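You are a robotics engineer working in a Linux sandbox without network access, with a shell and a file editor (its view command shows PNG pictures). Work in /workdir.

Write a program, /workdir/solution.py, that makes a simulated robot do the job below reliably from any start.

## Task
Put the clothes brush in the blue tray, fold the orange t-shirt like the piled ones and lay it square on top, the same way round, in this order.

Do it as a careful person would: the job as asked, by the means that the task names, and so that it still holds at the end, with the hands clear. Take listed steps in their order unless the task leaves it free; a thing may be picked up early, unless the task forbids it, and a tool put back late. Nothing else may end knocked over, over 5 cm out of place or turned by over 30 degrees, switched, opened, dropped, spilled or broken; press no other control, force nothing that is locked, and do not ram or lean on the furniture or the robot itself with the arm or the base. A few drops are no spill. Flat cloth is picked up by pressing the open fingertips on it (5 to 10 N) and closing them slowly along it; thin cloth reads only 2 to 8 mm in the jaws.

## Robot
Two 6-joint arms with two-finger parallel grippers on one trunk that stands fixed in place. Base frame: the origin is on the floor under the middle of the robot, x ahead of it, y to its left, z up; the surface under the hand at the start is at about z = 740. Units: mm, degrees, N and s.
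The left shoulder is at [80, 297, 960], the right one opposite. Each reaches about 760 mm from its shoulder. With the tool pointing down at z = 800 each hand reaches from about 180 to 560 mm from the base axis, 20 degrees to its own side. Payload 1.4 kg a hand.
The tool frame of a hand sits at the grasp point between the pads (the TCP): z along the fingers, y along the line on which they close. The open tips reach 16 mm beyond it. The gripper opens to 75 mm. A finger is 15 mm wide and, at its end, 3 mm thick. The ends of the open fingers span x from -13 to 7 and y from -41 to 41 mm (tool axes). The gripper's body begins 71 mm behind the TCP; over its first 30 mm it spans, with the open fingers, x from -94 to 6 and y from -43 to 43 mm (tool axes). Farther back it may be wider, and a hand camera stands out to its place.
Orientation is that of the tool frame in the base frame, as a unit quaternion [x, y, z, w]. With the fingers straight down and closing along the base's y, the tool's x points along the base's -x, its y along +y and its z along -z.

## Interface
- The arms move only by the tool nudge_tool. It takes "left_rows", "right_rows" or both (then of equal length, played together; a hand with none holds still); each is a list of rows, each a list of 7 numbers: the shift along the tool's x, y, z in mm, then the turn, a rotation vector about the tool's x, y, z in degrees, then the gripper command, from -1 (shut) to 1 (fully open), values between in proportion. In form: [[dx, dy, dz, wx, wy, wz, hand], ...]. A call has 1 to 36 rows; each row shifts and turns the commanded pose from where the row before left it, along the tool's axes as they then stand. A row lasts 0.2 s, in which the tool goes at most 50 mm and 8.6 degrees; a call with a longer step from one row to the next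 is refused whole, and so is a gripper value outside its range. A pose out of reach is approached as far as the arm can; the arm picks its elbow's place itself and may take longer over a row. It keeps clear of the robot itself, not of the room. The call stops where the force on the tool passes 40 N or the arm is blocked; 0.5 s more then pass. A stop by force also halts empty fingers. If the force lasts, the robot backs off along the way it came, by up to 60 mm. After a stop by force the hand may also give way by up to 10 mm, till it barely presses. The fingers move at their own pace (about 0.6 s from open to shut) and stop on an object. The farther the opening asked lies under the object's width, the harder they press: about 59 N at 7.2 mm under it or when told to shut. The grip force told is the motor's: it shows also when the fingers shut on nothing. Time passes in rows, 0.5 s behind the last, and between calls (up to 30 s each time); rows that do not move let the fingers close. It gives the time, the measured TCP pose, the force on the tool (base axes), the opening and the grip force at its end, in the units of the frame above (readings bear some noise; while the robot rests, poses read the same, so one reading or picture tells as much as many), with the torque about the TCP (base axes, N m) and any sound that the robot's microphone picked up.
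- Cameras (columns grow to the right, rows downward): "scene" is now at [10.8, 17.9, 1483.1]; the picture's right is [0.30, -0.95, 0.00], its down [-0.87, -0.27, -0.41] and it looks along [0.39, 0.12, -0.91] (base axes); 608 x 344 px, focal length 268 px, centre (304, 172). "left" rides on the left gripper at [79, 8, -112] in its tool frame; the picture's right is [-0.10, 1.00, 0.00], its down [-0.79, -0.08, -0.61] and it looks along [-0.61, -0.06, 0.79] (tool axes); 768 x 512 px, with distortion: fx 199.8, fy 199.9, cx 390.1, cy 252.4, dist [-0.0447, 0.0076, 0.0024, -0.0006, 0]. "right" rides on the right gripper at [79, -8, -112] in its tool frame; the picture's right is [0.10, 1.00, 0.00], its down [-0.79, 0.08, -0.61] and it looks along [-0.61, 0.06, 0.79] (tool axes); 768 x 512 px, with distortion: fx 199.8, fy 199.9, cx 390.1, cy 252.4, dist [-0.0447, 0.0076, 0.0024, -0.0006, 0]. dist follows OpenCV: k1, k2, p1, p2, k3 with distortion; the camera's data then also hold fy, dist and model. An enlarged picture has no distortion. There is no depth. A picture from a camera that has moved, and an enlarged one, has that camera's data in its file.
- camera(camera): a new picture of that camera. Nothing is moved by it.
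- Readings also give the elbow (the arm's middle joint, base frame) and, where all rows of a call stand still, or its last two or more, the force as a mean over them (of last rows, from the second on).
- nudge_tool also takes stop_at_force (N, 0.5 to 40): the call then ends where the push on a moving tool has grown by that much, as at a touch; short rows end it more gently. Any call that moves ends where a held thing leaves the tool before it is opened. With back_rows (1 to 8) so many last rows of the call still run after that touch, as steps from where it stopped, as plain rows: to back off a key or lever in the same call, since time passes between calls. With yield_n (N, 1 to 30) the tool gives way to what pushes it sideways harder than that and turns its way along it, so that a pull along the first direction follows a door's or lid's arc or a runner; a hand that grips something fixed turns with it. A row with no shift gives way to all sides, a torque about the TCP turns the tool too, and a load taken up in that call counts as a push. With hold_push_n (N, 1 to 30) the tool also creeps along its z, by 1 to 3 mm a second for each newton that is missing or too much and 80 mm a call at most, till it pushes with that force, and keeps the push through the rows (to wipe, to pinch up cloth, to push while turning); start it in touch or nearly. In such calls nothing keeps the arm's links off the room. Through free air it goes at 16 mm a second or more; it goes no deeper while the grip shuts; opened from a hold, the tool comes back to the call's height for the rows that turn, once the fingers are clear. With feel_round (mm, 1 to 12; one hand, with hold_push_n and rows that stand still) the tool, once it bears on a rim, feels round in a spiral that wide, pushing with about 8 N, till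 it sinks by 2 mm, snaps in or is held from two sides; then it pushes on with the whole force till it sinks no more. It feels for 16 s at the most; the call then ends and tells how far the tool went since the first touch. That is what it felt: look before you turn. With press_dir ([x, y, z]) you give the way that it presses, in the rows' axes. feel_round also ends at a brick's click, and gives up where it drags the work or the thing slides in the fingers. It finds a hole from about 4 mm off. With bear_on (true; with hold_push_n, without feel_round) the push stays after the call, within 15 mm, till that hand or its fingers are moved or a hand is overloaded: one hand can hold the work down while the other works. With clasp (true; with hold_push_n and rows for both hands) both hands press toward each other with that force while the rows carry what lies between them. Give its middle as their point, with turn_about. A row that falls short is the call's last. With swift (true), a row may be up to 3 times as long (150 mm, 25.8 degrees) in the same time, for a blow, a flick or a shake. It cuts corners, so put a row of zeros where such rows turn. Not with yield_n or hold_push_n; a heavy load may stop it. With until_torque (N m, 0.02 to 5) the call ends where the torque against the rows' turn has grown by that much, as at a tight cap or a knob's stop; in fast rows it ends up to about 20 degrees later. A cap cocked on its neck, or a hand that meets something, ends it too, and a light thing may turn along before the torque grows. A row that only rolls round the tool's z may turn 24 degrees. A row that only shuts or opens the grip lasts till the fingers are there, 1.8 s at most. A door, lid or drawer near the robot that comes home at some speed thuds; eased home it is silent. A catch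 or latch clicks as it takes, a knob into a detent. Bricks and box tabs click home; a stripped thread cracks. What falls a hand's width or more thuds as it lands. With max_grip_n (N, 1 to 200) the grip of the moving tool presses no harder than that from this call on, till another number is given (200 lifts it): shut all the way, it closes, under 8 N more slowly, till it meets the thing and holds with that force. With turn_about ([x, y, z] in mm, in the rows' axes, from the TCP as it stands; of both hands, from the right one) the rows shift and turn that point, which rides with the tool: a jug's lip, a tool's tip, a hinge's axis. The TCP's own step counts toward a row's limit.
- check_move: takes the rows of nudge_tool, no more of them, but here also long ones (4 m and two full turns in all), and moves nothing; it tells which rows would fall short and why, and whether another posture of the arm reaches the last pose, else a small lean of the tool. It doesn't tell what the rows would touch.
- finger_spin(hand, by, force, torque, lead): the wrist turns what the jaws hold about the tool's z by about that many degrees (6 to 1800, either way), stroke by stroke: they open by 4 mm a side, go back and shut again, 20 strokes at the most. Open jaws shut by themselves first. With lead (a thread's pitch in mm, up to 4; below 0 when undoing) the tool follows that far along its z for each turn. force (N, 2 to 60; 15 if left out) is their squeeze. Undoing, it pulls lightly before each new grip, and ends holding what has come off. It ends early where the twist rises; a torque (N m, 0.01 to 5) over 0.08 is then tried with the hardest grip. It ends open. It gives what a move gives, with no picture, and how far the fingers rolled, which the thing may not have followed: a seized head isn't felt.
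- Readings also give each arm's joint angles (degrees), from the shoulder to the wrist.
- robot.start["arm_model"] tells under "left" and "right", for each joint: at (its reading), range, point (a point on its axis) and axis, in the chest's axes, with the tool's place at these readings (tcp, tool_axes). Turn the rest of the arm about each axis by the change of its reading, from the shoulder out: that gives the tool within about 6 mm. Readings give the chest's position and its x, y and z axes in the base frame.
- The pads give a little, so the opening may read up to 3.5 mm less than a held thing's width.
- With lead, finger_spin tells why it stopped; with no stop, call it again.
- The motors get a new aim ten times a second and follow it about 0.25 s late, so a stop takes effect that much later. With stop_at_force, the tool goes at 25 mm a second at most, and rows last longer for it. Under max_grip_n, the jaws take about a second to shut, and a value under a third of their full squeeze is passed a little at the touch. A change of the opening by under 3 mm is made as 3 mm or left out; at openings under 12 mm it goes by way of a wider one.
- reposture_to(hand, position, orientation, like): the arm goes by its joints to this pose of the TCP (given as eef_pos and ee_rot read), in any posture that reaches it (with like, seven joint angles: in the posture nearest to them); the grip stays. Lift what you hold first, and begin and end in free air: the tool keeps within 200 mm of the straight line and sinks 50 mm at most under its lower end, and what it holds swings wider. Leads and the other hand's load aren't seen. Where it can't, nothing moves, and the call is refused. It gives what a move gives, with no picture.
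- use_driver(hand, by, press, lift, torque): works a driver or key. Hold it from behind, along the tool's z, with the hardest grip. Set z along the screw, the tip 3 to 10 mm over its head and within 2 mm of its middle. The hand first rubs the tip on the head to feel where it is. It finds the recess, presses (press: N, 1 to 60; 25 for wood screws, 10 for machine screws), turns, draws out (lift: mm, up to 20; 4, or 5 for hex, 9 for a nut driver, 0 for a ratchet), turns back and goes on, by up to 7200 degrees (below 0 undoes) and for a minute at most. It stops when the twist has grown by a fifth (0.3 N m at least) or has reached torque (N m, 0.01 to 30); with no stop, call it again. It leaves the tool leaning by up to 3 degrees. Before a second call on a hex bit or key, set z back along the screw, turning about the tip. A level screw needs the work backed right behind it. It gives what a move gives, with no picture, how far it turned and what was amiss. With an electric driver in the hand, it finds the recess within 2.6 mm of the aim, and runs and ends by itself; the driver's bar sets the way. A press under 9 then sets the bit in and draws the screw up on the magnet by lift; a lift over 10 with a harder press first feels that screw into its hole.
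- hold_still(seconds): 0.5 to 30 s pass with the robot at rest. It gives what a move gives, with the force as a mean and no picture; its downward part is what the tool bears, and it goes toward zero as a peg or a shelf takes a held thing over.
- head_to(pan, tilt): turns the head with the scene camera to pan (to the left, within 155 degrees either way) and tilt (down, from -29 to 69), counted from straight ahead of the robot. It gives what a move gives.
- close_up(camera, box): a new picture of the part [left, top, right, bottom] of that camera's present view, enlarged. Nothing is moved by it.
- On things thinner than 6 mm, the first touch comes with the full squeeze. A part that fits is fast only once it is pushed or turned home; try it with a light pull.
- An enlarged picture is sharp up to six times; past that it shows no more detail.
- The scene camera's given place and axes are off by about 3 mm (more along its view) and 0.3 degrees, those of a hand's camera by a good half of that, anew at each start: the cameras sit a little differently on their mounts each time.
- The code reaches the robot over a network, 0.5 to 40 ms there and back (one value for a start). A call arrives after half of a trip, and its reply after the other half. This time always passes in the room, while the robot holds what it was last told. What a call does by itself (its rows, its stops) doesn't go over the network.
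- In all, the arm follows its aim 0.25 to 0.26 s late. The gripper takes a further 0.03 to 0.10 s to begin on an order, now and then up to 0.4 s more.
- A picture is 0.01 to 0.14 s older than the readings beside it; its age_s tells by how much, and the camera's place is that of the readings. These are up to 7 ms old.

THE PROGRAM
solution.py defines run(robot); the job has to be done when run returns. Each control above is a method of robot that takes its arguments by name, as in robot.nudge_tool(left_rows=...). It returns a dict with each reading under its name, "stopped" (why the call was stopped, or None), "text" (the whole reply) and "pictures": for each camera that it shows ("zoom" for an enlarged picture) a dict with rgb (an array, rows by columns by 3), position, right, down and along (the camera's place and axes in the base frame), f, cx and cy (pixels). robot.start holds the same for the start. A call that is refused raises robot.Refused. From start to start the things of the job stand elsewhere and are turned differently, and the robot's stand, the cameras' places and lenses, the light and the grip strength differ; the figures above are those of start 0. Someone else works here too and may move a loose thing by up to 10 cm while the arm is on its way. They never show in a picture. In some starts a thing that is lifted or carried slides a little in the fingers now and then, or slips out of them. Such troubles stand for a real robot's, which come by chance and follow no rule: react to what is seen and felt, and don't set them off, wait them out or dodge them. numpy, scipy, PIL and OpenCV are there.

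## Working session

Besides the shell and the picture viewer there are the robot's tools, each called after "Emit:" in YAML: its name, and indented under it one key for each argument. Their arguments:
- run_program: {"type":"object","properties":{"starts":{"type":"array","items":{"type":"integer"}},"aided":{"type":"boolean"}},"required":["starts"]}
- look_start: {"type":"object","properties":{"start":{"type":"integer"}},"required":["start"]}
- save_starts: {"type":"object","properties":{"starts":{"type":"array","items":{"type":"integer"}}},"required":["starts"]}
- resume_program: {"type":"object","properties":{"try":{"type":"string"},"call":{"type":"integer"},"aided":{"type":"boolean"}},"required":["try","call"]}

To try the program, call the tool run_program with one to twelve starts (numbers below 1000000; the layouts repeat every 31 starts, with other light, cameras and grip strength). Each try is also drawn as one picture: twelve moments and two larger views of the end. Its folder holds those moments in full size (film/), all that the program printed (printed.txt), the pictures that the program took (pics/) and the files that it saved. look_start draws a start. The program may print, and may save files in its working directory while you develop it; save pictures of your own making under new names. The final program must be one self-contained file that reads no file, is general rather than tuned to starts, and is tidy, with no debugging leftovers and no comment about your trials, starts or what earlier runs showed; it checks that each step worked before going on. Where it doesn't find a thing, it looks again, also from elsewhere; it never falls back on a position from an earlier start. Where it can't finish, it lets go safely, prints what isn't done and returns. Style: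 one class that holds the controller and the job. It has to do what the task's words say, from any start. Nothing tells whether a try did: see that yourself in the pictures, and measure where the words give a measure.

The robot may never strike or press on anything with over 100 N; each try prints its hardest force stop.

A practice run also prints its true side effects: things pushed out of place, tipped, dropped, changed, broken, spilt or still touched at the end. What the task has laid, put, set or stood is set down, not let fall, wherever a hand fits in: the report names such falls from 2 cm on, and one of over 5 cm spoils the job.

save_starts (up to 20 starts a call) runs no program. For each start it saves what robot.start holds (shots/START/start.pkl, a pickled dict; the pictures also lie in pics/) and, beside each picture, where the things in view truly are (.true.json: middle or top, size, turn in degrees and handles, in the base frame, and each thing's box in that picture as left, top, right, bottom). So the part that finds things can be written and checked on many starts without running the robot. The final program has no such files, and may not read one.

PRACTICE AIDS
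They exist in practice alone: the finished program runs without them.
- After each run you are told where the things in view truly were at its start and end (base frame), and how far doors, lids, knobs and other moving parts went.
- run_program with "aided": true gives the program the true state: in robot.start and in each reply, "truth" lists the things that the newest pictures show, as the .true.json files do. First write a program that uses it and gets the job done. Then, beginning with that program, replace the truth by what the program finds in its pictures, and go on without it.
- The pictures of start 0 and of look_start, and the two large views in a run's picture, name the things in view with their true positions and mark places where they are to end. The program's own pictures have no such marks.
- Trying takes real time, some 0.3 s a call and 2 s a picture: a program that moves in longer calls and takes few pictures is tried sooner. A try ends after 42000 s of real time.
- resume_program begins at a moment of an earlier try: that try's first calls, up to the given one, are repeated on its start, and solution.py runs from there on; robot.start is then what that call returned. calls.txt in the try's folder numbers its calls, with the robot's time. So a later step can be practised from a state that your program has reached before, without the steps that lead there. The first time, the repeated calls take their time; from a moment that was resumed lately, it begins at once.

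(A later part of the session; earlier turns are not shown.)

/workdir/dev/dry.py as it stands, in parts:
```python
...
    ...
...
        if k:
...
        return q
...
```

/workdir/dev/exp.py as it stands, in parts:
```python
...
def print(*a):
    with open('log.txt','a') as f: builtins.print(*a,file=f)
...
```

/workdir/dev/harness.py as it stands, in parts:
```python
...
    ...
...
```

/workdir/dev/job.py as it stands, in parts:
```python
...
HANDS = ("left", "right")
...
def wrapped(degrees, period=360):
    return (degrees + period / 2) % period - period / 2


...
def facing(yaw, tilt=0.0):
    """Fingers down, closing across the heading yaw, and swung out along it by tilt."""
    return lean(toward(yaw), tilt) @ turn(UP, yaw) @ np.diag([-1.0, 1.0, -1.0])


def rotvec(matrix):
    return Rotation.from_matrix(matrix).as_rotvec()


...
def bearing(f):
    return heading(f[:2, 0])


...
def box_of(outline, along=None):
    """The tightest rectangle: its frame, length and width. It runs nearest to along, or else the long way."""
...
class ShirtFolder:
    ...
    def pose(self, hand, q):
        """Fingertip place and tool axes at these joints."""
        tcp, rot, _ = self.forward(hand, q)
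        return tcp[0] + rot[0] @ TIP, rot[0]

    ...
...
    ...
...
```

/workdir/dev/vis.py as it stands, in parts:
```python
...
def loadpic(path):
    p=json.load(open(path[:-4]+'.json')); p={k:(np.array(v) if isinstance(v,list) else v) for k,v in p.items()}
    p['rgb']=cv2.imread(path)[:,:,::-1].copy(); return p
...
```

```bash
            terms = [0.3 * (batch - before), 300 * (batch - np.clip(batch, low, high))]
            for i, hand in enumerate(hands):
                joints = batch[:, 6 * i:6 * i + 6]
                tcp, rot, shapes[hand] = self.forward(hand, joints)
                corners = tcp[:, None] + CORNERS @ rot.transpose(0, 2, 1)
                terms += [tcp + rot @ TIP - goals[hand][0], 6.0 * rotvec(rot @ goals[hand][1].T),
                          np.minimum(corners[..., 2] - self.ground(corners) - 10, 0)]
                if level:
                    terms.append(100.0 * rot[:, 2:, 1])
                if force:
                    pressed[hand] = self.forward(hand, self.pressing(hand, joints, force))[2]
            terms += [np.minimum(self.room(s) - margin, 0) for s in ((shapes, pressed) if force else (shapes,))]
            return np.concatenate(terms, 1)

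        probe, damping = np.vstack([np.zeros(len(q)), 1e-5 * np.eye(len(q))]), 1.0
        terms = misfit(q + probe)
        for count in range(60):
            slope = (terms[1:] - terms[0]) / 1e-5
            step = -np.linalg.solve(slope @ slope.T + damping * np.eye(len(q)), slope @ terms[0])
            step *= min(1.0, 0.3 / max(np.abs(step).max(), 1e-9))
            trial = misfit(q + step + probe)
            slack = 40.0 if damping <= 1.0 and count < 25 else 0.0
            if trial[0] @ trial[0] < terms[0] @ terms[0] + slack:
                q, terms, damping = q + step, trial, max(damping / 4, 1.0)
            else:
                damping *= 8
            if np.abs(step).max() < 1e-3:
                break
        return {h: q[6 * i:6 * i + 6] for i, h in enumerate(hands)}

    def reach(self, goals, **limits):
        """Joints for these goals, sought from a posture in the middle of the joints' ranges."""
        seed = dict(self.rest)
        for hand, (tip, _) in goals.items():
            arm = self.arms[hand]
            swing = heading(tip - arm["points"][0]) - heading(arm["points"][3] - arm["points"][0])
            seed[hand] = np.r_[arm["zero"][0] + np.radians(swing) * arm["axes"][0, 2], np.radians([45, 85, 40, 90, 0])]
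        return self.solve(goals, seed, **limits)

    def plan(self, waypoints, start=None, **limits):
        """Joint sets along a list of goals."""
        now, steps = {**self.joints, **(start or {})}, []
        for goals in waypoints:
            steps.append(self.solve(goals, now, **limits))
            now.update(steps[-1])
        return steps

    def transit(self, target, clear=TABLE + 120):
        """Joint sets that lead to the target by a way that keeps the fingers high."""
        shares, ways = np.linspace(0, 1, 41), {}
        for hand, q in target.items():
            tcp, rot, _ = self.forward(hand, self.joints[hand] + shares[:, None] * (q - self.joints[hand]))
            tips = tcp + rot @ TIP
            straight = tips[0] + shares[:, None] * (tips[-1] - tips[0])
            tips[:, :2] = np.where(straight[:, :1] > tips[:, :1], straight[:, :2], tips[:, :2])
            cones = [tips[i, 2] + np.linalg.norm(tips[:, :2] - tips[i, :2], axis=1) for i in (0, -1)]
            tips[:, 2] = np.maximum(straight[:, 2], np.minimum(clear, np.minimum(*cones)))
            ways[hand] = (tips, rot)
        effort = np.max([np.maximum(np.linalg.norm(np.diff(t, axis=0), axis=1) / 42,
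                                    np.linalg.norm(rotvec(r[:-1].transpose(0, 2, 1) @ r[1:]), axis=1) / 0.125)
                         for t, r in ways.values()], axis=0)
        picks = np.nonzero(np.diff(np.floor(np.r_[0, np.cumsum(effort)])))[0] + 1
        waypoints = [{h: (t[i], r[i]) for h, (t, r) in ways.items()} for i in picks if i < 40]
        return self.plan(waypoints, margin=8.0) + [target]

    def tilt_for(self, hand, spot, least=0.0):
        """How far the fingers must swing out for the arm to reach this spot on the table."""
        return float(np.clip((np.linalg.norm(spot - self.shoulder(hand)) - 440) / 5.2, least, 42))

    # ------------------------------------------------------------------ motion

    def read_pose(self, hand):
        self.aim[hand] = (np.array(self.state[hand + "_eef_pos"], float),
                          Rotation.from_quat(self.state[hand + "_ee_rot"]).as_matrix())
        self.joints[hand] = np.radians(np.array(self.state[hand + "_joint angles"])[JOINTS])

    def rows_for(self, steps, gaps):
        """The rows of nudge_tool for these joint sets and openings, and what is commanded after each row."""
        aim, rows, ends = dict(self.aim), {h: [] for h in steps[0]}, []
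        for step, gap in zip(steps, gaps):
            goal = {h: [a[0] for a in self.forward(h, q)[:2]] for h, q in step.items()}
            parts = max(max(np.linalg.norm(p - aim[h][0]) / 49, np.linalg.norm(rotvec(aim[h][1].T @ r)) / 0.148)
                        for h, (p, r) in goal.items())
            for remaining in range(int(parts) + 1, 0, -1):
                for hand, (p, r) in goal.items():
                    p0, r0 = aim[hand]
                    p1, r1 = aim[hand] = (p0 + (p - p0) / remaining, blend(r0, r, 1 / remaining))
                    grip = (self.gap[hand] if gap is None else gap) / 37.5 - 1
                    rows[hand].append(np.r_[r0.T @ (p1 - p0), np.degrees(rotvec(r0.T @ r1)), grip].tolist())
                ends.append((dict(aim), step, gap))
        return rows, ends

    def play(self, steps, gaps=None):
        """Moves through these joint sets; gaps is the opening, or one for each set."""
        rows, ends = self.rows_for(steps, gaps if isinstance(gaps, list) else [gaps] * len(steps))
        done = 0
        while done < len(ends):
            self.state = self.robot.nudge_tool(**{h + "_rows": r[done:done + 36] for h, r in rows.items()})
            short = re.search(r"out of reach[^\n]*?row (\d+)", self.state["text"])
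            done = min(done + (int(short[1]) if short else 36), len(ends))
            aim, step, gap = ends[done - 1]
            self.aim.update(aim)
            self.joints.update(step)
            if gap is not None:
                self.gap.update(dict.fromkeys(rows, gap))
            if short or self.state["stopped"]:
                self.astray.update(rows)
            if self.state["stopped"]:
                for hand in rows:
                    self.read_pose(hand)
                raise Setback(self.state["stopped"])

    def park(self):
        """Takes the hands out of the camera's way, and sets anew the aim of one that fell short of it."""
        away = {h: q for h, q in self.rest.items() if np.abs(q - self.joints[h]).max() > 0.05}
        if away:
            self.play(self.transit(away), 75.0)
        for hand in sorted(self.astray):
            position, rot = self.aim[hand]
            self.state = self.robot.reposture_to(
                hand=hand, position=position.tolist(), orientation=Rotation.from_matrix(rot).as_quat().tolist(),
                like=np.insert(np.degrees(self.joints[hand]), 2, 0.0).tolist())
        self.astray.clear()

    def raised(self, joints, heights, back=0.0, **limits):
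        """Joint sets with the hands at these heights over their place, drawn back along the fingers by a share."""
        now = {h: self.pose(h, q) for h, q in joints.items()}
        return self.plan([{h: (p + d * ((1 - back) * UP - back * r[:, 2]), r) for h, (p, r) in now.items()}
                          for d in heights], joints, **limits)

    def release(self, hands, gap=25.0):
        here = {h: self.joints[h] for h in hands}
        self.play([here] * 3 + self.raised(here, (12, 30, 55, 80, 105), back=0.6), gap)

    def let_go(self):
        """Sets down whatever the hands hold, opens them and lifts them clear."""
        for hand in HANDS:
            if self.gap[hand] < 1 and self.holds(hand):
                tip, rot = self.pose(hand, self.joints[hand])
                heights = np.arange(tip[2], self.ground(tip[None])[0] + 10, -15.0)
                if len(heights):
                    self.play(self.plan([{hand: (at_height(tip, z), rot)} for z in heights]))
        low = [h for h in HANDS if self.pose(h, self.joints[h])[0][2] < TABLE + 120]
        if low:
            self.release(low, 60.0)

    def holds(self, hand):
        return self.state[hand + "_grip_width"] > 0.7

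    def pinch(self, goals, gap=30.0, force=7.0, z=TABLE + 1):
        """Presses the open fingertips on the cloth and closes them slowly. Gives the tools' orientations."""
        down = self.reach({h: (at_height(p, z), r) for h, (p, r) in goals.items()}, level=True, force=force)
        above = self.raised(down, (12, 30, 55), level=True)
        self.play(self.transit(above[-1]), gap)
        self.confirm_unmoved(self.outline, orange)
        press = {h: self.pressing(h, q, force) for h, q in down.items()}
        gaps = [gap] * 5 + np.arange(gap - 6, 12, -6).tolist() + [0.0, 0.0]
        self.play([above[1], above[0], down] + [press] * (len(gaps) - 3), gaps)
        self.joints.update(down)
        if not all(self.holds(h) for h in goals):
            self.release(goals)
            raise Setback("the pinch missed the cloth")
        return {h: self.pose(h, q)[1] for h, q in down.items()}

    def slide(self, spots, motion, force=4.0, z=TABLE + 4):
        """Presses open hands on the cloth at these spots (place, yaw) and takes it along by a rigid motion."""
        start = np.mean([p for p, _ in spots.values()], 0)
        shift, angle = placed(motion, start) - start, bearing(motion)
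        tilts = {h: max(self.tilt_for(h, p), self.tilt_for(h, placed(motion, p))) for h, (p, _) in spots.items()}
        waypoints = [{h: (at_height(placed(frame(start + shift * s, angle * s), p - start), z),
                          facing(yaw + angle * s, tilts[h])) for h, (p, yaw) in spots.items()}
                     for s in np.linspace(0, 1, int(max(abs(angle) / 5, np.linalg.norm(shift) / 12)) + 3)]
        steps = self.plan(waypoints, self.reach(waypoints[0], level=True, force=force), level=True, force=force)
        above = self.raised(steps[0], (15, 55), level=True)
        presses = [{h: self.pressing(h, q, force) for h, q in step.items()} for step in steps]
        self.play(self.transit(above[1]) + [above[0], steps[0], presses[0]] + presses + [steps[-1]]
                  + self.raised(steps[-1], (20, 50, 80)), 75.0)

    # ------------------------------------------------------------------ pictures

    @staticmethod
    def project(picture, points):
        ray = np.asarray(points, float) - picture["position"]
        depth = ray @ picture["along"]
        return np.stack([picture["cx"] + picture["f"] * (ray @ picture["right"]) / depth,
                         picture["cy"] + picture["f"] * (ray @ picture["down"]) / depth], -1)

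    def photograph(self, view=VIEWS[0]):
        """An enlarged picture of the table, with the head at this pan and tilt."""
        if view != self.view:
            self.view, self.state = view, self.robot.head_to(pan=view[0], tilt=view[1])
            self.scene = self.robot.camera(camera="scene")["pictures"]["scene"]
        pixels = self.project(self.scene, [[x, y, TABLE] for x in (180, 850) for y in (-590, 600)])
        size = self.scene["rgb"].shape[1::-1]
        box = np.r_[np.clip(pixels.min(0), 0, size), np.clip(pixels.max(0), 0, size)]
        return self.robot.close_up(camera="scene", box=box.tolist())["pictures"]["zoom"]

    def from_above(self, picture, z):
        """The picture as a map of the plane at height z, 1 mm a cell: red, green and blue, with the table as white."""
        x, y = np.meshgrid(np.arange(*MAP_X), np.arange(*MAP_Y), indexing="ij")
        pixels = self.project(picture, np.stack([x, y, np.full(x.shape, z)], -1)).astype(np.float32) - 0.5
        view = cv2.remap(picture["rgb"], pixels[..., 0], pixels[..., 1], cv2.INTER_LINEAR).astype(np.float32)
        sample = view[50:650:5, 200:-200:5].reshape(-1, 3)
        brightness = sample.min(1)
        white = np.median(sample[brightness >= np.percentile(brightness[brightness > 0], 75)], 0)
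        return cv2.GaussianBlur(view / white, (0, 0), 1.0).transpose(2, 0, 1)

    def search(self, name, finder):
        """What the finder makes of a picture of the table, from the first view in which it finds anything."""
        self.park()
        for view in VIEWS:
            found = finder(self.photograph(view))
            if found is not None:
                return found
        raise Halt(f"the {name} cannot be found")

    def find_box(self, picture, colour, size, z):
        """The outline of the patch of this colour that is most like a box of this size."""
        found = outlines(colour(*self.from_above(picture, z)), 0.5 * size[0] * size[1])
        misfits = [np.abs(np.array(box_of(o)[1:]) - size - 10).max() for o in found]
        return found[int(np.argmin(misfits))] if found and min(misfits) < 35 else None

    def find_things(self, picture, names):
        """Notes the frames of these things; gives their outlines, or None if one of them is not seen."""
        kinds = dict(brush=(brown, BRUSH_SIZE, TABLE + 20), tray=(bluish, TRAY_SIZE, TABLE + 18),
                     pile=(orange, FOLDED_SIZE, TABLE + 25))
        found = {name: self.find_box(picture, *kinds[name]) for name in names}
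        if any(o is None for o in found.values()):
            return None
        self.things.update({name: box_of(o, 0 if name == "pile" else None)[0] for name, o in found.items()})
        return found

    def confirm_unmoved(self, outline, colour, z=TABLE + 5):
        """Makes sure that the thing with this outline shows nowhere outside it, though a hand may hide some of it."""
        beside = cv2.distanceTransform(1 - filled(outline), cv2.DIST_L2, 3)
        for patch in outlines(colour(*self.from_above(self.photograph(self.view), z)), 150):
            spread = beside[filled(patch) > 0]
            on_pile = colour is orange and self.on_pile(patch.mean(0))
            if not on_pile and spread.min() < 70 and np.sum(spread > 8) > 250:
                raise Setback("it has been moved")

    def on_pile(self, point):
        return np.all(np.abs(local(self.things["pile"], point)) < np.array(FOLDED_SIZE) / 2 + 20)

    def find_shirt(self, picture):
        found = [o for o in outlines(orange(*self.from_above(picture, TABLE + 5)), 25000) if not self.on_pile(o.mean(0))]
        return max(found, key=area, default=None)

    def follow_shirt(self, motion=np.eye(3)):
        """Looks at the shirt and moves its frame along with the stretches of its outline that have not changed."""
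        before, self.outline = self.outline, self.search("t-shirt", self.find_shirt)
        self.shirt = register(before, self.outline, motion) @ self.shirt

    def edge(self, side, low, high):
        """How far the shirt reaches out to this side between two values of u."""
        u, v = local(self.shirt, self.outline).T
        return np.max(side * v[(u > low) & (u < high)], initial=0.0)

    # ------------------------------------------------------------------ the job

    def run(self):
        steps = [("put the brush in the tray", self.stow_brush), ("fold the t-shirt", self.fold_shirt),
                 ("lay the t-shirt on the pile", self.stack_shirt)]
        try:
            while steps:
                steps[0][1]()
                steps.pop(0)
        except (Halt, Setback, self.robot.Refused) as trouble:
            print("Not done: " + "; ".join(name for name, _ in steps) + f" ({trouble}).")
            try:
                self.let_go()
                self.park()
            except (Setback, self.robot.Refused) as further:
                print(f"The hands could not be parked ({further}).")

    def attempt(self, action, *arguments):
        try:
            action(*arguments)
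        except Setback:
            self.let_go()

    def stow_brush(self):
        for _ in range(7):
            seen = self.search("brush, tray or pile", lambda p: self.find_things(p, ("brush", "tray", "pile")))
            ends = local(self.things["tray"], placed(self.things["brush"], [[-55, 0], [55, 0]]))
            if np.all(np.abs(ends) < np.array(TRAY_SIZE) / 2 - [5, 15]):
                return
            self.attempt(self.move_brush, seen)
        raise Halt("the brush does not stay in the tray")

    def hold_over(self, thing, spot, z):
        """The right hand's joints with its fingertips at this spot, closing across the thing."""
        options = []
        for yaw in (bearing(thing), bearing(thing) + 180):
            wish = facing(yaw)
            joints = self.reach({"right": (at_height(spot, z), wish)})
            tip, rot = self.pose("right", joints["right"])
            misfit = np.linalg.norm(tip - at_height(spot, z)) + np.degrees(np.linalg.norm(rotvec(rot.T @ wish)))
            options.append((misfit + 5 * abs(joints["right"][5]), joints))
        return min(options, key=lambda o: o[0])[1]

    def move_brush(self, seen):
        brush, tray = self.things["brush"], self.things["tray"]
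        grasp = self.hold_over(brush, brush[:2, 2], self.ground(at_height(brush[:2, 2], 0)[None])[0] * 0 + TABLE + 5)
        above = self.raised(grasp, (10, 25, 45, 70, 110))
        self.play(self.transit(above[3]), 75.0)
        self.confirm_unmoved(seen["brush"], brown, TABLE + 20)
        self.play(above[2::-1] + [grasp] * 3)
        self.play([grasp] * 3, 0.0)
        if abs(self.state["right_grip_width"] - BRUSH_SIZE[1]) > 8:
            raise Setback("the brush is not in the jaws")
        outward = unit(tray[:2, 2] - self.shoulder("right"))
        spot = tray[:2, 2] + outward * 0.2 * self.tilt_for("right", tray[:2, 2])
        place = self.hold_over(tray, spot, TABLE + 4)
        over = self.raised(place, (8, 16, 25, 40, 60, 90))
        self.play(above)
        self.play(self.transit(over[-1]))
        for _ in range(3):
            try:
                self.confirm_unmoved(seen["tray"], bluish, TABLE + 18)
                break
            except Setback:
                self.play(self.transit(self.reach({"right": (np.array([330.0, -420.0, TABLE + 150]), facing(0))})))
                seen = self.find_things(self.photograph(), ["tray"])
                if seen is None:
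                    raise
                tray = self.things["tray"]
                place = self.hold_over(tray, tray[:2, 2], TABLE + 4)
                over = self.raised(place, (8, 16, 25, 40, 60, 90))
                self.play(self.transit(over[-1]))
        if not self.holds("right"):
            raise Setback("the brush has slipped out")
        self.play(over[-2::-1] + [place] * 2)
        self.release(["right"], 54.0)

    def fold_shirt(self):
        self.measure_shirt()
        self.fold_side(1)
        self.move_shirt(np.array([max(235.0, self.front), min(235.0, self.shirt[1, 2] + 155)]), 25)
        self.fold_side(-1)
        self.move_shirt(np.array([max(245.0, self.front), self.lane(125)]), 25)
        self.fold_in_half()

    def lane(self, half_width):
        """How far to the left the shirt's middle must lie to keep this clear of the pile and the tray."""
        corners = np.array([[1, 1], [1, -1], [-1, 1], [-1, -1]]) / 2
        edge = max(placed(self.things[name], corners * size)[:, 1].max()
                   for name, size in (("pile", FOLDED_SIZE), ("tray", TRAY_SIZE)))
        return max(70.0, edge + half_width)

    def measure_shirt(self):
        """Sets the frame of the flat shirt by its sleeves' tips and its hem."""
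        self.outline = self.search("t-shirt", self.find_shirt)
        left, right = self.outline[np.argmax(self.outline[:, 1])], self.outline[np.argmin(self.outline[:, 1])]
        chest = frame((left + right) / 2, heading(left - right) - 90)
        u, v = local(chest, self.outline).T
        self.shirt = chest @ frame([np.median(u[(u < u.min() + 25) & (v < 0) & (v > -150)]), 0], 0)
        self.front = self.shirt[0, 2] - 40
        self.cuffs = {side: local(self.shirt, outermost(self.outline, toward(bearing(self.shirt) + side * 70), 13))
                      for side in (1, -1)}

    def move_shirt(self, hem, tolerance):
        """Slides the shirt under both hands till it lies straight ahead with its hem at this place."""
        for _ in range(3):
            if np.linalg.norm(self.shirt[:2, 2] - hem) < tolerance and abs(bearing(self.shirt)) < 6:
                return
            motion = frame(hem + 8 * unit(hem - self.shirt[:2, 2]), 0) @ np.linalg.inv(self.shirt)
            self.attempt(self.slide, {"left": (placed(self.shirt, [330, 0]), -10),
                                      "right": (placed(self.shirt, [110, 0]), 20)}, motion)
            self.follow_shirt(motion)
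        raise Halt("the t-shirt does not slide into reach")

    HEM_LINE = {1: 114, -1: 120}
    SLEEVE_LINE = {1: 120, -1: 128}

    def fold_side(self, side):
        """Folds one side in with the left hand: first the corner of the hem, then the sleeve."""
        half = self.edge(side, 20, 60)
        for _ in range(4):
            if self.edge(side, 5, 45) < 135:
                break
            corner = placed(self.shirt, [24, side * (self.edge(side, 20, 28) - 12)])
            self.attempt(self.flip, side, corner, [24, side * (2 * self.HEM_LINE[side] - half + 12)], 0, 0, 0.8)
            self.follow_shirt()
        for _ in range(4):
            if self.edge(side, 0, 520) < 135:
                return
            u, v = self.cuffs[side]
            cuff = outermost(self.outline, toward(bearing(self.shirt) + side * 85), 13)
            self.attempt(self.flip, side, cuff, [u, 2 * side * self.SLEEVE_LINE[side] - v], 35, -25, 0.65)
            self.follow_shirt()
        raise Halt("a side of the t-shirt does not stay folded")

    def flip(self, side, start, goal, yaw_start, yaw_end, rise):
        """Pinches the cloth at start and lays it over, in an arc, at the place goal on the shirt."""
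        end, ahead = placed(self.shirt, goal), bearing(self.shirt)
        outward = toward(ahead + side * 90)
        first = self.pinch({"left": (start, facing(ahead + side * yaw_start, self.tilt_for("left", start, -5)))})["left"]
        last = lean(outward, 45) @ facing(ahead + side * yaw_end, self.tilt_for("left", end, -5))
        radius = abs((start - end) @ outward) / 2
        arc = [{"left": (at_height(start + (end - start) * (1 - np.cos(np.pi * s)) / 2,
                                   TABLE + 4 + 14 * s + rise * radius * np.sin(np.pi * s)), blend(first, last, s))}
               for s in np.linspace(0, 1, int(radius / 14) + 5)[1:]]
        self.play(self.plan(arc))
        self.release(["left"])

    def centre_line(self):
        """Sets the shirt's frame on the middle of the strip that it has become; gives the strip's length."""
        for _ in range(2):
            spots = np.linspace(25, 430, 10)
            middles = [(self.edge(1, u - 3, u + 3) - self.edge(-1, u - 3, u + 3)) / 2 for u in spots]
            slope, offset = np.polyfit(spots, middles, 1)
            self.shirt = self.shirt @ frame([0, offset], np.degrees(slope))
        u, v = local(self.shirt, self.outline).T
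        hem = np.median(u[(u < 60) & (np.abs(v) < 70)])
        self.shirt = self.shirt @ frame([hem, 0], 0)
        return u.max() - hem

    HALF = dict(left=(-90, 20), right=(90, 20), lift=245, over=0, du=12, dv=20, pitch=0, bow=15, zend=26)

    def fold_in_half(self):
        for _ in range(4):
            length = box_of(self.outline, bearing(self.shirt))[1]
            if length < 330:
                return
            self.attempt(self.lay_hem_on_collar)
            self.outline = self.search("t-shirt", self.find_shirt)
        raise Halt("the t-shirt does not fold in half")

    def lay_hem_on_collar(self):
        P = self.HALF
        length, ahead = self.centre_line(), bearing(self.shirt)
        across = {"left": self.edge(1, 10, 30) - P["dv"], "right": P["dv"] - self.edge(-1, 10, 30)}
        u, v = local(self.shirt, self.outline).T
        grips = self.pinch({h: (placed(self.shirt, [u[np.abs(v - a) < 8].min() + P["du"], a]),
                                facing(ahead + P[h][0], P[h][1])) for h, a in across.items()})

        def both(along, height, pitch):
            return {h: (at_height(placed(self.shirt, [along, a]), TABLE + height), lean(toward(ahead), pitch) @ grips[h])
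                    for h, a in across.items()}

        lift = P["lift"]
        self.play(self.plan([both(12 + 8 * s, lift * s, 10 * s) for s in np.linspace(0, 1, 17)[1:]]))
        collar = self.collar_reach(length - 0.5 * lift)
        end = collar + P["over"]
        self.play(self.plan([both(u, min(lift, P["zend"] + 0.93 * (end - u) + P["bow"] * np.sin(np.pi * min(1, (end - u) / 240))),
                                  10 + P["pitch"] * (u - 20) / (end - 20)) for u in np.linspace(20, end, 19)[1:]]))
        self.release(HANDS)

    def collar_reach(self, expected):
        """How far along u the back of the neck lies while the hem is held up."""
        found = outlines(orange(*self.from_above(self.photograph(self.view), TABLE + 4)), 300)
        u, v = local(self.shirt, np.vstack(found + [np.zeros((1, 2))])).T
        seen = np.max(u[np.abs(v) < 20], initial=0.0)
        return seen if abs(seen - expected) < 35 else expected

    def stack_shirt(self):
        self.turn_round()
        self.carry()
        self.park()

    TURN = dict(goal=-185, x=360)

    def turn_round(self):
        """Twists the package under the left hand till its collar points at the robot."""
        collar = bearing(self.shirt)
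        goal = np.array([max(self.TURN["x"], self.front + 150), self.lane(0) * 0 + self.turning_lane()])
        for _ in range(6):
            box = box_of(self.outline, collar)[0]
            collar += wrapped(bearing(box) - collar)
            self.shirt = box
            missing, centre = self.TURN["goal"] - collar, box[:2, 2]
            if abs(missing) < 9 and np.linalg.norm(goal - centre) < 30:
                return
            angle = np.clip(missing, -100, 100)
            stroke = angle + np.clip(angle * 1.5, -15, 15)
            yaw = heading((centre + goal) / 2 - self.shoulder("left")) - stroke / 2
            self.attempt(self.slide, {"left": (centre, yaw)}, frame(goal, stroke) @ frame(-centre, 0), 4.0, TABLE + 14)
            self.outline = self.search("t-shirt", self.find_shirt)
            collar += angle
        raise Halt("the folded t-shirt does not turn round")

    def turning_lane(self):
        return max(40.0, self.things["pile"][1, 2] + FOLDED_SIZE[1] / 2 + 190)

    CARRY = dict(gap=45., inset=12, side=22, start=25, end=15, zend=22, mu=0.4, tl=35, tr=-25, short=22, yl=-90, yr=-90)

    def carry(self):
        P = self.CARRY
        package = self.shirt @ frame([0, 0], 180)
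        u, v = local(package, self.outline).T
        length, ahead = np.ptp(u), bearing(package)
        fold = u > u.max() - 60
        across = {"left": v[fold].max() - P["side"], "right": v[fold].min() + P["side"]}
        spots = {h: placed(package, [u[np.abs(v - a) < 8].max() - P["inset"], a]) for h, a in across.items()}
        grips = self.pinch({"left": (spots["left"], facing(ahead + P["yl"], P["tl"])),
                            "right": (spots["right"], facing(ahead + P["yr"], P["tr"]))}, P["gap"], 8.0, TABLE + 5)
        middle = placed(package, [np.mean([local(package, s)[0] for s in spots.values()]), 0])
        offsets = {h: local(frame(middle, ahead), s) for h, s in spots.items()}

        def both(x, y, z, angle):
            return {h: (at_height(placed(frame([x, y], angle), offsets[h]), z), turn(UP, angle - ahead) @ grips[h])
                    for h in HANDS}

        def follow(course, pace=20):
            course = np.array(course, float)
            way = np.r_[0, np.cumsum(np.linalg.norm(np.diff(course, axis=0) * [1, 1, 1, 4], axis=1))]
            marks = np.linspace(0, way[-1], int(way[-1] / pace) + 2)[1:]
            self.play(self.plan([both(*(np.interp(m, way, c) for c in course.T)) for m in marks]))

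        pile, hang = self.things["pile"], length - P["short"]
        high, final = PILE_TOP + hang + 25, P["end"] - FOLDED_SIZE[0] / 2
        far = placed(pile, [final + hang + P["start"], 0])
        lifted = (*(middle - 60 * toward(ahead)), high, ahead)
        follow([(*middle, TABLE + 5, ahead), (*(middle - 30 * toward(ahead)), TABLE + 90, ahead), lifted])
        follow([lifted, (*far, high, bearing(pile))])
        course = [(*far, high, bearing(pile))]
        for lying in np.linspace(1, hang - 15, 30):
            sag, free = P["mu"] * lying, hang - lying
            run, height = lying + sag * np.arcsinh(free / sag), np.hypot(free, sag) - sag
            along = final + hang - run + P["start"] * (1 - run / hang)
            course.append((*placed(pile, [along, 0]), PILE_TOP + P["zend"] * run / hang + height, bearing(pile)))
        follow(course, 15)
        self.release(HANDS, 35.0)


def run(robot):
    ShirtFolder(robot).run()
E
cat > harness.py <<'E'
import os,sys,time,pickle,builtins,re,traceback,glob
import job,vis
from job import *
def log(*a):
    with open('log.txt','a') as f: builtins.print(*a,file=f)
def startno(): return int(re.search(r'start(\d+)',os.getcwd())[1])
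KEEP=('aim','joints','astray','gap','shirt','outline','front','things','cuffs','rest','arms')
class Rob:
    """counts and logs the calls"""
    def __init__(s,r,n=0): s.r=r; s.start=r.start; s.Refused=r.Refused; s.n=n; s.c=None; s.t0=time.time()
    def __getattr__(s,name):
        f=getattr(s.r,name)
        def g(**k):
            s.n+=1; r=f(**k)
            if name in('nudge_tool','reposture_to'):
                fr=[x.name for x in traceback.extract_stack()[:-1] if x.name not in('play','g','attempt','<lambda>')]
                o=f"{s.n} [{r['clock']:.1f}/{time.time()-s.t0:.0f}] {fr[-1]} {'REPOSTURE ' if name[0]=='r' else ''}{r['stopped'] or ''}"
                for h in HANDS:
                    if h+'_rows' in k or k.get('hand')==h:
                        p=np.array(r[h+'_eef_pos']); R=Rotation.from_quat(r[h+'_ee_rot']).as_matrix()
                        o+=f" | {h[0]} {np.round(p+R@TIP).astype(int)} z{np.round(R[:,2],2)} F{np.round(r[h+'_contact_force']).astype(int)} w{r[h+'_grip_width']}"
                log(o)
                for l in r['text'].split('\n'):
                    kk=l.split(':')[0]
                    if not any(x in kk for x in ('clock','_eef','_ee_rot','_force','_torque','_grip','_joint','_elbow','joints allow','chest','head pan','_mean','truth','stops so far')): log('      !',l)
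            return r
        return g
class Dev(ShirtFolder):
    def __init__(s,robot,resume=None):
        """resume: (try, name of a saved mark)"""
        saved=pickle.load(open(f'/workdir/runs/{resume[0]}/mark_{resume[1]}.pkl','rb')) if resume else None
        R=Rob(robot,saved['n'] if saved else 0)
        if saved: R.start=saved['start']
        ShirtFolder.__init__(s,R); s.k=0; s.nudge=None
        if saved:
            for k in KEEP:
                if k in saved: setattr(s,k,saved[k])
            s.state=saved['state']; s.view=saved['view']; s.scene=saved['scene']
    def mark(s,name):
        strip=lambda d:{k:v for k,v in d.items() if k not in('pictures','truth')}
        d={k:getattr(s,k) for k in KEEP if hasattr(s,k)}; d.update(n=s.robot.n,start=strip(s.robot.start),state=strip(s.state),view=s.view,scene=s.scene)
        pickle.dump(d,open(f'mark_{name}.pkl','wb')); log('MARK',name,s.robot.n)
    def photograph(s,view=VIEWS[0]):
        p=ShirtFolder.photograph(s,view); s.last=p
        fr=[x.name for x in traceback.extract_stack()[:-1] if x.name not in('search','attempt','<lambda>','photograph')]
        s.k+=1; tag={'follow_shirt':fr[-2]}.get(fr[-1],fr[-1])
        if tag in('confirm_unmoved',): vis.save(f'c{s.k:02d}_{fr[-2]}.png',p['rgb'])
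        elif tag in('collar_reach',): vis.save(f'x{s.k:02d}_{tag}.png',p['rgb'])
        else: vis.save(f'x{s.k:02d}_{tag}.png',vis.topdown(p,170,800,-560,560,z=745,s=1.0))
        return p
    def attempt(s,action,*a):
        try: action(*a)
        except Setback as e: log('SETBACK',action.__name__,e); s.let_go()
    def find_things(s,p,names):
        f=ShirtFolder.find_things(s,p,names)
        log('things',f and {k:(s.things[k][:2,2].round().tolist(),round(bearing(s.things[k]),1),np.round(box_of(f[k])[1:]).tolist()) for k in f}); return f
    def follow_shirt(s,motion=np.eye(3)):
        ShirtFolder.follow_shirt(s,motion); us=[15,70,130,190,250,310,370,420,455]
        log('shirt',s.shirt[:2,2].round(),round(bearing(s.shirt),1),'L',[int(s.edge(1,u-2,u+2)) for u in us],'R',[int(s.edge(-1,u-2,u+2)) for u in us])
    def search(s,name,finder):
        f=ShirtFolder.search(s,name,finder)
        if name=='t-shirt' and area(f)<75000:
            b=box_of(f); log('package',b[0][:2,2].round(),round(bearing(b[0]),1),np.round(b[1:]),'fill',round(area(f)/b[1]/b[2],3))
        return f
    def collar_reach(s,e):
        r=ShirtFolder.collar_reach(s,e); log('collar expected',round(e),'used',round(r)); return r
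    def fold_shirt(s): s.mark('flat'); ShirtFolder.fold_shirt(s)
    def fold_in_half(s): s.mark('strip'); ShirtFolder.fold_in_half(s)
    def turn_round(s): s.mark('half'); ShirtFolder.turn_round(s)
    def carry(s): s.mark('turned'); ShirtFolder.carry(s)
    def pile_picture(s,name='pile'):
        s.park(); c=s.things['pile'][:2,2]
        px=s.project(s.scene,[[c[0]+x,c[1]+y,TABLE+30] for x in(-170,190) for y in(-180,180)]); size=s.scene['rgb'].shape[1::-1]
        p=s.robot.close_up(camera='scene',box=np.r_[np.clip(px.min(0),0,size),np.clip(px.max(0),0,size)].tolist())['pictures']['zoom']
        x0,x1,y0,y1=int(c[0])-160,int(c[0])+170,int(c[1])-160,int(c[1])+160
        im=vis.topdown(p,x0,x1,y0,y1,z=795,s=1.5,grid=False).copy()
        K=placed(s.things['pile'],np.array([[1,1],[1,-1],[-1,-1],[-1,1]])/2*FOLDED_SIZE)
        cv2.polylines(im,[np.c_[(y1-K[:,1])*1.5,(x1-K[:,0])*1.5].astype(np.int32)],True,(0,255,0),1)
        s.k+=1; vis.save(f'x{s.k:02d}_{name}.png',im)
    def bye(s):
        s.park(); s.robot.head_to(pan=80,tilt=-20)
E
cat > dry.py <<'E'
"""offline stand-in for the robot: plays rows exactly, to see what the planner does"""
import pickle,numpy as np,json,traceback
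from job import *
class Rob:
    start=pickle.load(open('/workdir/shots/0/start.pkl','rb'))
    class Refused(Exception): pass
class D(ShirtFolder):
    verbose=False; lim=(4,25,-5,30)
    def plan(s,w,start=None,**k):
        st=ShirtFolder.plan(s,w,start,**k)
        if 'margin' not in k and w:
            s.miss=max(s.miss,max(np.linalg.norm(s.pose(h,q[h])[0]-g[h][0]) for q,g in zip(st,w) for h in g))
            for h in w[0]: s.dR[h]=max(s.dR[h],max(np.degrees(np.linalg.norm(rotvec(s.pose(h,q[h])[1].T@g[h][1]))) for q,g in zip(st,w)))
        return st
    def reach(s,g,**k):
        q=ShirtFolder.reach(s,g,**k)
        if k:
            s.miss=max(s.miss,max(np.linalg.norm(s.pose(h,q[h])[0]-g[h][0]) for h in g))
            for h in g: s.dR[h]=max(s.dR[h],np.degrees(np.linalg.norm(rotvec(s.pose(h,q[h])[1].T@g[h][1]))))
        return q
    def __init__(s):
        s.miss=0; s.dR=dict(left=0,right=0); ShirtFolder.__init__(s,Rob()); s.joints.update(s.rest); s.rows=0; s.name=''
        for h in HANDS: s.aim[h]=[a[0] for a in s.forward(h,s.rest[h])[:2]]
    def play(s,steps,gaps=None):
        rows,ends=s.rows_for(steps,gaps if isinstance(gaps,list) else [gaps]*len(steps)); worst=99; jump=0
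        for st in steps:
            jump=max(jump,max(np.degrees(np.abs(st[h]-s.joints[h])).max() for h in st))
            s.joints.update(st); worst=min(worst,s.room({h:s.forward(h,s.joints[h])[2] for h in HANDS}).min())
        s.aim.update(ends[-1][0]); s.state=dict(s.state,left_grip_width=3,right_grip_width=38); s.rows+=len(ends)
        fr=[x.name for x in traceback.extract_stack()[:-1] if x.name not in('attempt','<module>')]
        if s.verbose or s.miss>s.lim[0] or max(s.dR.values())>s.lim[1] or worst<s.lim[2] or jump>s.lim[3]:
            print(f"   {s.name} {'/'.join(fr[-2:])}: rows {len(ends)} room {worst:.0f} miss {s.miss:.0f} dR {s.dR['left']:.0f}/{s.dR['right']:.0f} jump {jump:.0f}")
        s.miss=0; s.dR=dict(left=0,right=0)
    def confirm_unmoved(s,*a): pass
    def collar_reach(s,e): return e
def poly(P,F):
    P=np.array(P,float); P=np.vstack([P,P[:1]])
    return placed(F,np.vstack([np.linspace(a,b,int(np.linalg.norm(a-b))+1) for a,b in zip(P,P[1:])]))
def flat(F):
    P=np.array([(0,0),(0,182),(291,185),(281,222),(380,275),(492,56),(477,0)],float); return poly(np.vstack([P,P[-2:0:-1]*[1,-1]]),F)
def rect(F,u0,u1,w=210): return poly([(u0,w/2),(u1,w/2),(u1,-w/2),(u0,-w/2)],F)
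def truth(n):
    T={}
    for f in ('scene','left','right'):
        for t in json.load(open(f'/workdir/shots/{n%31}/pics/000_{f}.true.json'))['things']:
            if t['name']=='folded club shirt' and t['centre'][2]<765: t['name']='lower'
            T.setdefault(t['name'],t)
    return T
def layout(n):
    T=truth(n); o={}
    o['brush']=frame(T['clothes brush']['centre'][:2],wrapped(T['clothes brush']['yaw'],180))
    o['tray']=frame(T['tee tray']['top'][:2],wrapped(T['tee tray']['yaw'],180))
    p=T.get('folded club shirt') or T['lower']; o['pile']=frame(p['centre'][:2],wrapped(p['yaw']+90,180))
    c=np.array(T['orange t-shirt']['own_corners'])[:,:2]; return o,frame((c[0]+c[1])/2,heading(c[1]-c[0])-90)
E
cat > t1.py <<'E'
from dry import *
import sys
for n in map(int,sys.argv[1:]):
    c=D(); c.things,F=layout(n); print(n,F[:2,2].round(),c.things['pile'][:2,2])
    c.name='brush'; c.move_brush({'brush':0,'tray':0}); c.park()
    c.search=lambda *a:flat(F); c.measure_shirt()
    def side(s):
        c.outline=flat(c.shirt); c.name=f'hem{s}'
        c.flip(s,placed(c.shirt,[24,s*170]),[24,s*(2*c.HEM_LINE[s]-170)],0,0,0.8); c.park(); c.name=f'sleeve{s}'
        u,v=c.cuffs[s]; c.flip(s,placed(c.shirt,[u,v]),[u,2*s*c.SLEEVE_LINE[s]-v],35,-25,0.65); c.park()
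    def follow(m): c.shirt=m@c.shirt; c.park()
    c.follow_shirt=follow
    side(1); c.name='slide1'; c.move_shirt(np.array([max(235.0,c.front),min(235.0,c.shirt[1,2]+155)]),25); side(-1)
    c.name='slide2'; c.move_shirt(np.array([max(245.0,c.front),c.lane(125)]),25)
    c.outline=rect(c.shirt,0,485); c.name='half'; c.lay_hem_on_collar(); c.park()
    c.shirt=frame([max(c.TURN['x'],c.front+150),c.turning_lane()],c.TURN['goal']); c.outline=rect(c.shirt,-125,125); c.name='carry'; c.carry(); c.park(); print('  rows',c.rows)
E
time python3 t1.py 0 1 12 16 24
```

```text
0 [194. 227.] [ 323. -282.]
   half lay_hem_on_collar/pinch: rows 24 room -0 miss 0 dR 60/37 jump 11
   half lay_hem_on_collar: rows 18 room -0 miss 0 dR 34/16 jump 12
  rows 650
1 [194. 177.] [ 310. -307.]
   half lay_hem_on_collar/pinch: rows 24 room -0 miss 0 dR 59/37 jump 11
   half lay_hem_on_collar: rows 19 room -0 miss 0 dR 34/16 jump 16
  rows 669
12 [294. 277.] [ 419. -221.]
   half lay_hem_on_collar/pinch: rows 24 room -0 miss 0 dR 58/40 jump 11
   half lay_hem_on_collar: rows 21 room -0 miss 0 dR 34/16 jump 16
   carry carry/follow: rows 16 room 92 miss 0 dR 30/23 jump 5
   carry carry/follow: rows 24 room 85 miss 0 dR 28/21 jump 10
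  rows 669
16 [234.  58.] [ 366. -425.]
   half lay_hem_on_collar/pinch: rows 24 room -0 miss 0 dR 59/37 jump 11
   half lay_hem_on_collar: rows 19 room -0 miss 0 dR 34/16 jump 16
   carry carry/follow: rows 25 room 94 miss 1 dR 67/32 jump 16
   carry carry/follow: rows 24 room 35 miss 1 dR 63/30 jump 7
  rows 691
24 [244. 277.] [ 366. -231.]
   half lay_hem_on_collar/pinch: rows 23 room -0 miss 0 dR 59/37 jump 7
   half lay_hem_on_collar: rows 18 room -0 miss 0 dR 31/17 jump 20
  rows 653
real	0m11.068s
user	0m11.153s
sys	0m0.048s
```

```bash
cd /workdir/dev; cat > t2.py <<'E'
from dry import *
c=D(); c.things,F=layout(0)
for hem in ((245,70),(265,70),(245,110)):
  for yl in (-90,90):
    for yr in (-90,90):
        res=[]
        for tl in (-30,-15,0,15,30):
            for tr in (-30,-15,0,15,30):
                g={'left':(np.array([hem[0]+12,hem[1]+82,741.]),facing(yl,tl)),'right':(np.array([hem[0]+12,hem[1]-82,741.]),facing(yr,tr))}
                q=ShirtFolder.reach(c,g,level=True,force=7); P={h:c.pose(h,q[h]) for h in q}
                e=[round(float(np.degrees(np.linalg.norm(rotvec(P[h][1].T@g[h][1]))))) for h in HANDS]
                res.append((max(e),tl,tr,e))
        res.sort(); print(hem,yl,yr,[r[1:] for r in res[:5]])
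E
python3 t2.py
```

```text
(245, 70) -90 -90 [(-15, 15, [56, 101]), (0, 15, [62, 101]), (15, 15, [72, 101]), (-30, 0, [50, 102]), (-30, 30, [50, 102])]
(245, 70) -90 90 [(-30, -30, [36, 35]), (-15, -30, [38, 35]), (-30, 15, [42, 23]), (-30, 0, [43, 16]), (0, -30, [44, 35])]
(245, 70) 90 -90 [(-30, 0, [1, 23]), (-15, 0, [0, 23]), (0, 0, [13, 23]), (0, 15, [3, 29]), (15, 0, [29, 24])]
(245, 70) 90 90 [(-15, 15, [0, 0]), (-30, 0, [1, 0]), (-30, 15, [1, 0]), (-15, 30, [0, 1]), (-30, 30, [3, 1])]
(265, 70) -90 -90 [(-30, 15, [54, 29]), (-30, 0, [56, 28]), (-15, 0, [46, 97]), (0, 0, [53, 97]), (15, 0, [61, 97])]
(265, 70) -90 90 [(0, -15, [41, 36]), (-30, -30, [32, 42]), (-15, -15, [44, 27]), (-30, 15, [45, 22]), (-15, -30, [27, 45])]
(265, 70) 90 -90 [(-30, -30, [1, 13]), (-15, -30, [13, 13]), (0, -30, [2, 13]), (15, -30, [12, 13]), (-15, -15, [0, 16])]
(265, 70) 90 90 [(-30, 0, [1, 0]), (-30, 15, [1, 0]), (-30, 30, [1, 1]), (-15, 30, [0, 1]), (0, 15, [2, 0])]
(245, 110) -90 -90 [(-15, -15, [51, 50]), (-30, -30, [52, 52]), (-30, 15, [53, 45]), (-30, -15, [54, 55]), (-30, 30, [56, 46])]
(245, 110) -90 90 [(0, 30, [0, 0]), (-15, 30, [12, 8]), (-30, -15, [34, 28]), (-30, 0, [35, 28]), (-30, 30, [35, 9])]
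(245, 110) 90 -90 [(-15, -30, [0, 20]), (30, -30, [15, 20]), (-30, -30, [4, 21]), (0, -30, [4, 22]), (15, -30, [5, 22])]
(245, 110) 90 90 [(-30, 15, [0, 0]), (-30, 30, [0, 0]), (-15, 15, [0, 0]), (-15, 30, [0, 0]), (0, 15, [0, 0])]
```

```bash
cd /workdir/dev; sed -i 's/HALF = dict(left=(-90, 20), right=(90, 20)/HALF = dict(left=(90, -15), right=(90, 25)/' job.py; python3 t1.py 0 12 16 | grep half; cat > t3.py <<'E'
from dry import *
import glob,vis,re
c=D()
for d in sorted(glob.glob('/workdir/runs/01[0158]_*')+glob.glob('/workdir/runs/00[3-9]_*')):
    n=int(re.search(r'start(\d+)',d)[1]); fs=sorted(glob.glob(d+'/pics/*zoom*.png'))
    if not fs: continue
    p=vis.loadpic(fs[0]); o,F=layout(n); out=''
    for k in ('brush','tray','pile'):
        f=c.find_things(p,[k])
        if f is None: out+=f' {k} none'; continue
        t=c.things[k]; out+=f" {k} {np.round(t[:2,2]-o[k][:2,2]).astype(int)} {wrapped(bearing(t)-bearing(o[k]),180):.0f} {np.round(box_of(f[k])[1:]).astype(int)}"
    print(d[-12:],n%31,p['rgb'].shape[:2],out)
E
python3 t3.py
```

```text
s/004_start0 0 (344, 608)  brush [ 3 -3] -0 [125  39] tray [-3  1] 0 [185 105] pile [-2  4] -4 [244 203]
s/005_start0 0 (344, 608)  brush [275 695] 49 [150  54] tray none pile none
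006_start124 0 (344, 608)  brush none tray none pile [146 651] 5 [258 192]
/006_start31 0 (344, 608)  brush [256 708] 52 [139  55] tray none pile none
/006_start62 0 (344, 608)  brush none tray none pile none
/006_start93 0 (344, 608)  brush [276 716] 51 [163  54] tray none pile [202 692] 6 [221 190]
007_start155 0 (344, 608)  brush none tray none pile none
007_start186 0 (344, 608)  brush none tray none pile [181 668] 6 [253 190]
007_start217 0 (344, 608)  brush [276 712] 51 [147  54] tray none pile [197 685] 6 [237 199]
007_start248 0 (344, 608)  brush none tray none pile none
007_start279 0 (344, 608)  brush none tray none pile none
008_start124 0 (344, 608)  brush [1 0] -0 [125  39] tray [-5  3] 0 [185 104] pile [-7 -2] 1 [242 208]
/008_start31 0 (344, 608)  brush [5 0] -0 [125  39] tray [-1  3] 0 [186 105] pile [-2 -3] 0 [243 209]
/008_start62 0 (344, 608)  brush [-3 -4] -0 [126  40] tray [-9 -1] 0 [186 106] pile [-11  -7] -0 [244 211]
/008_start93 0 (344, 608)  brush [5 4] -0 [125  38] tray [0 7] -0 [185 104] pile [-2  2] 0 [241 207]
s/010_start3 3 (344, 608)  brush [12  0] 0 [113  40] tray [2 1] 0 [187 103] pile [ 0 -3] 0 [242 210]
/010_start34 3 (344, 608)  brush [ 5 -3] -0 [113  40] tray [-5 -3] 0 [189 105] pile [-7 -9] 0 [244 212]
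/010_start65 3 (344, 608)  brush [ 4 -5] -0 [116  41] tray [-4 -6] 0 [191 106] pile [ -7 -12] 0 [246 214]
/010_start96 3 (344, 608)  brush [ 6 -6] 0 [114  40] tray [-3 -3] 1 [189 105] pile [ -5 -10] 1 [244 212]
011_start104 11 (344, 608)  brush [4 0] -0 [125  39] tray [1 1] -1 [186 106] pile [-3 -5] 0 [245 209]
/011_start11 11 (344, 608)  brush [ 6 -9] -0 [126  40] tray [ 6 -8] -0 [188 109] pile [  0 -16] 1 [248 212]
011_start135 11 (344, 608)  brush [-2  5] 0 [125  40] tray [-9  9] 0 [184 106] pile [-9  3] 0 [244 209]
011_start166 11 (344, 608)  brush [2 0] 0 [125  38] tray [-1  4] 0 [185 105] pile [-4 -3] 0 [243 209]
/011_start42 11 (344, 608)  brush [0 1] -0 [126  39] tray [-3  2] -0 [186 107] pile [-7 -5] 1 [246 210]
/011_start73 11 (344, 608)  brush [2 1] 0 [125  39] tray [-2  4] -0 [185 105] pile [-5 -2] 0 [244 209]
015_start123 30 (344, 608)  brush [ 1 -1] 0 [128  39] tray [-4  0] 1 [188 103] pile [-8 -5] 0 [245 210]
015_start154 30 (344, 608)  brush [0 0] -0 [127  40] tray [-6  1] 1 [187 103] pile [-9 -2] 0 [244 209]
015_start185 30 (344, 608)  brush [ 3 -4] -0 [129  40] tray [-3 -5] 1 [188 103] pile [-7 -8] 0 [246 211]
/015_start30 30 (344, 608)  brush [2 2] 0 [129  40] tray [-4  1] 0 [188 104] pile [-8 -2] 0 [247 211]
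/015_start61 30 (344, 608)  brush [5 3] 0 [127  39] tray [-1  5] 0 [186 103] pile [-3  2] 1 [243 207]
/015_start92 30 (344, 608)  brush [ 8 -6] 0 [130  40] tray [ 4 -8] 1 [190 105] pile [ -2 -12] 0 [249 213]
018_start216 30 (344, 608)  brush [4 2] 0 [127  39] tray [-2  2] 1 [187 102] pile [-5 -1] 0 [244 208]
018_start247 30 (344, 608)  brush [1 5] 0 [126  38] tray [-6  7] 1 [186 102] pile [-7  3] 1 [243 206]
018_start278 30 (344, 608)  brush [2 0] -0 [127  39] tray [-4  0] 0 [187 102] pile [-9 -2] -0 [244 208]
018_start309 30 (344, 608)  brush [6 9] 0 [127  39] tray [ 0 10] 1 [186 103] pile [-3  6] 0 [244 208]
018_start340 30 (344, 608)  brush [-1 -4] -0 [127  39] tray [-8 -4] 0 [187 102] pile [-10  -8] 1 [245 209]
018_start371 30 (344, 608)  brush [ 1 -3] -0 [128  40] tray [-6 -3] 0 [187 103] pile [-9 -4] -0 [245 210]
018_start402 30 (344, 608)  brush [-6 -5] -0 [127  39] tray [-12  -5] 1 [186 102] pile [-15  -8] 0 [244 208]
018_start433 30 (344, 608)  brush [-1  8] 0 [126  39] tray [-11   9] 0 [184 101] pile [-11   8] -0 [241 206]
```

```bash
cd /workdir; cat > solution.py <<'E'
import sys; sys.path.insert(0,'/workdir/dev')
from harness import *
def run(robot):
    c=Dev(robot); c.run(); c.pile_picture()
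E
```

```text
(no output)
```

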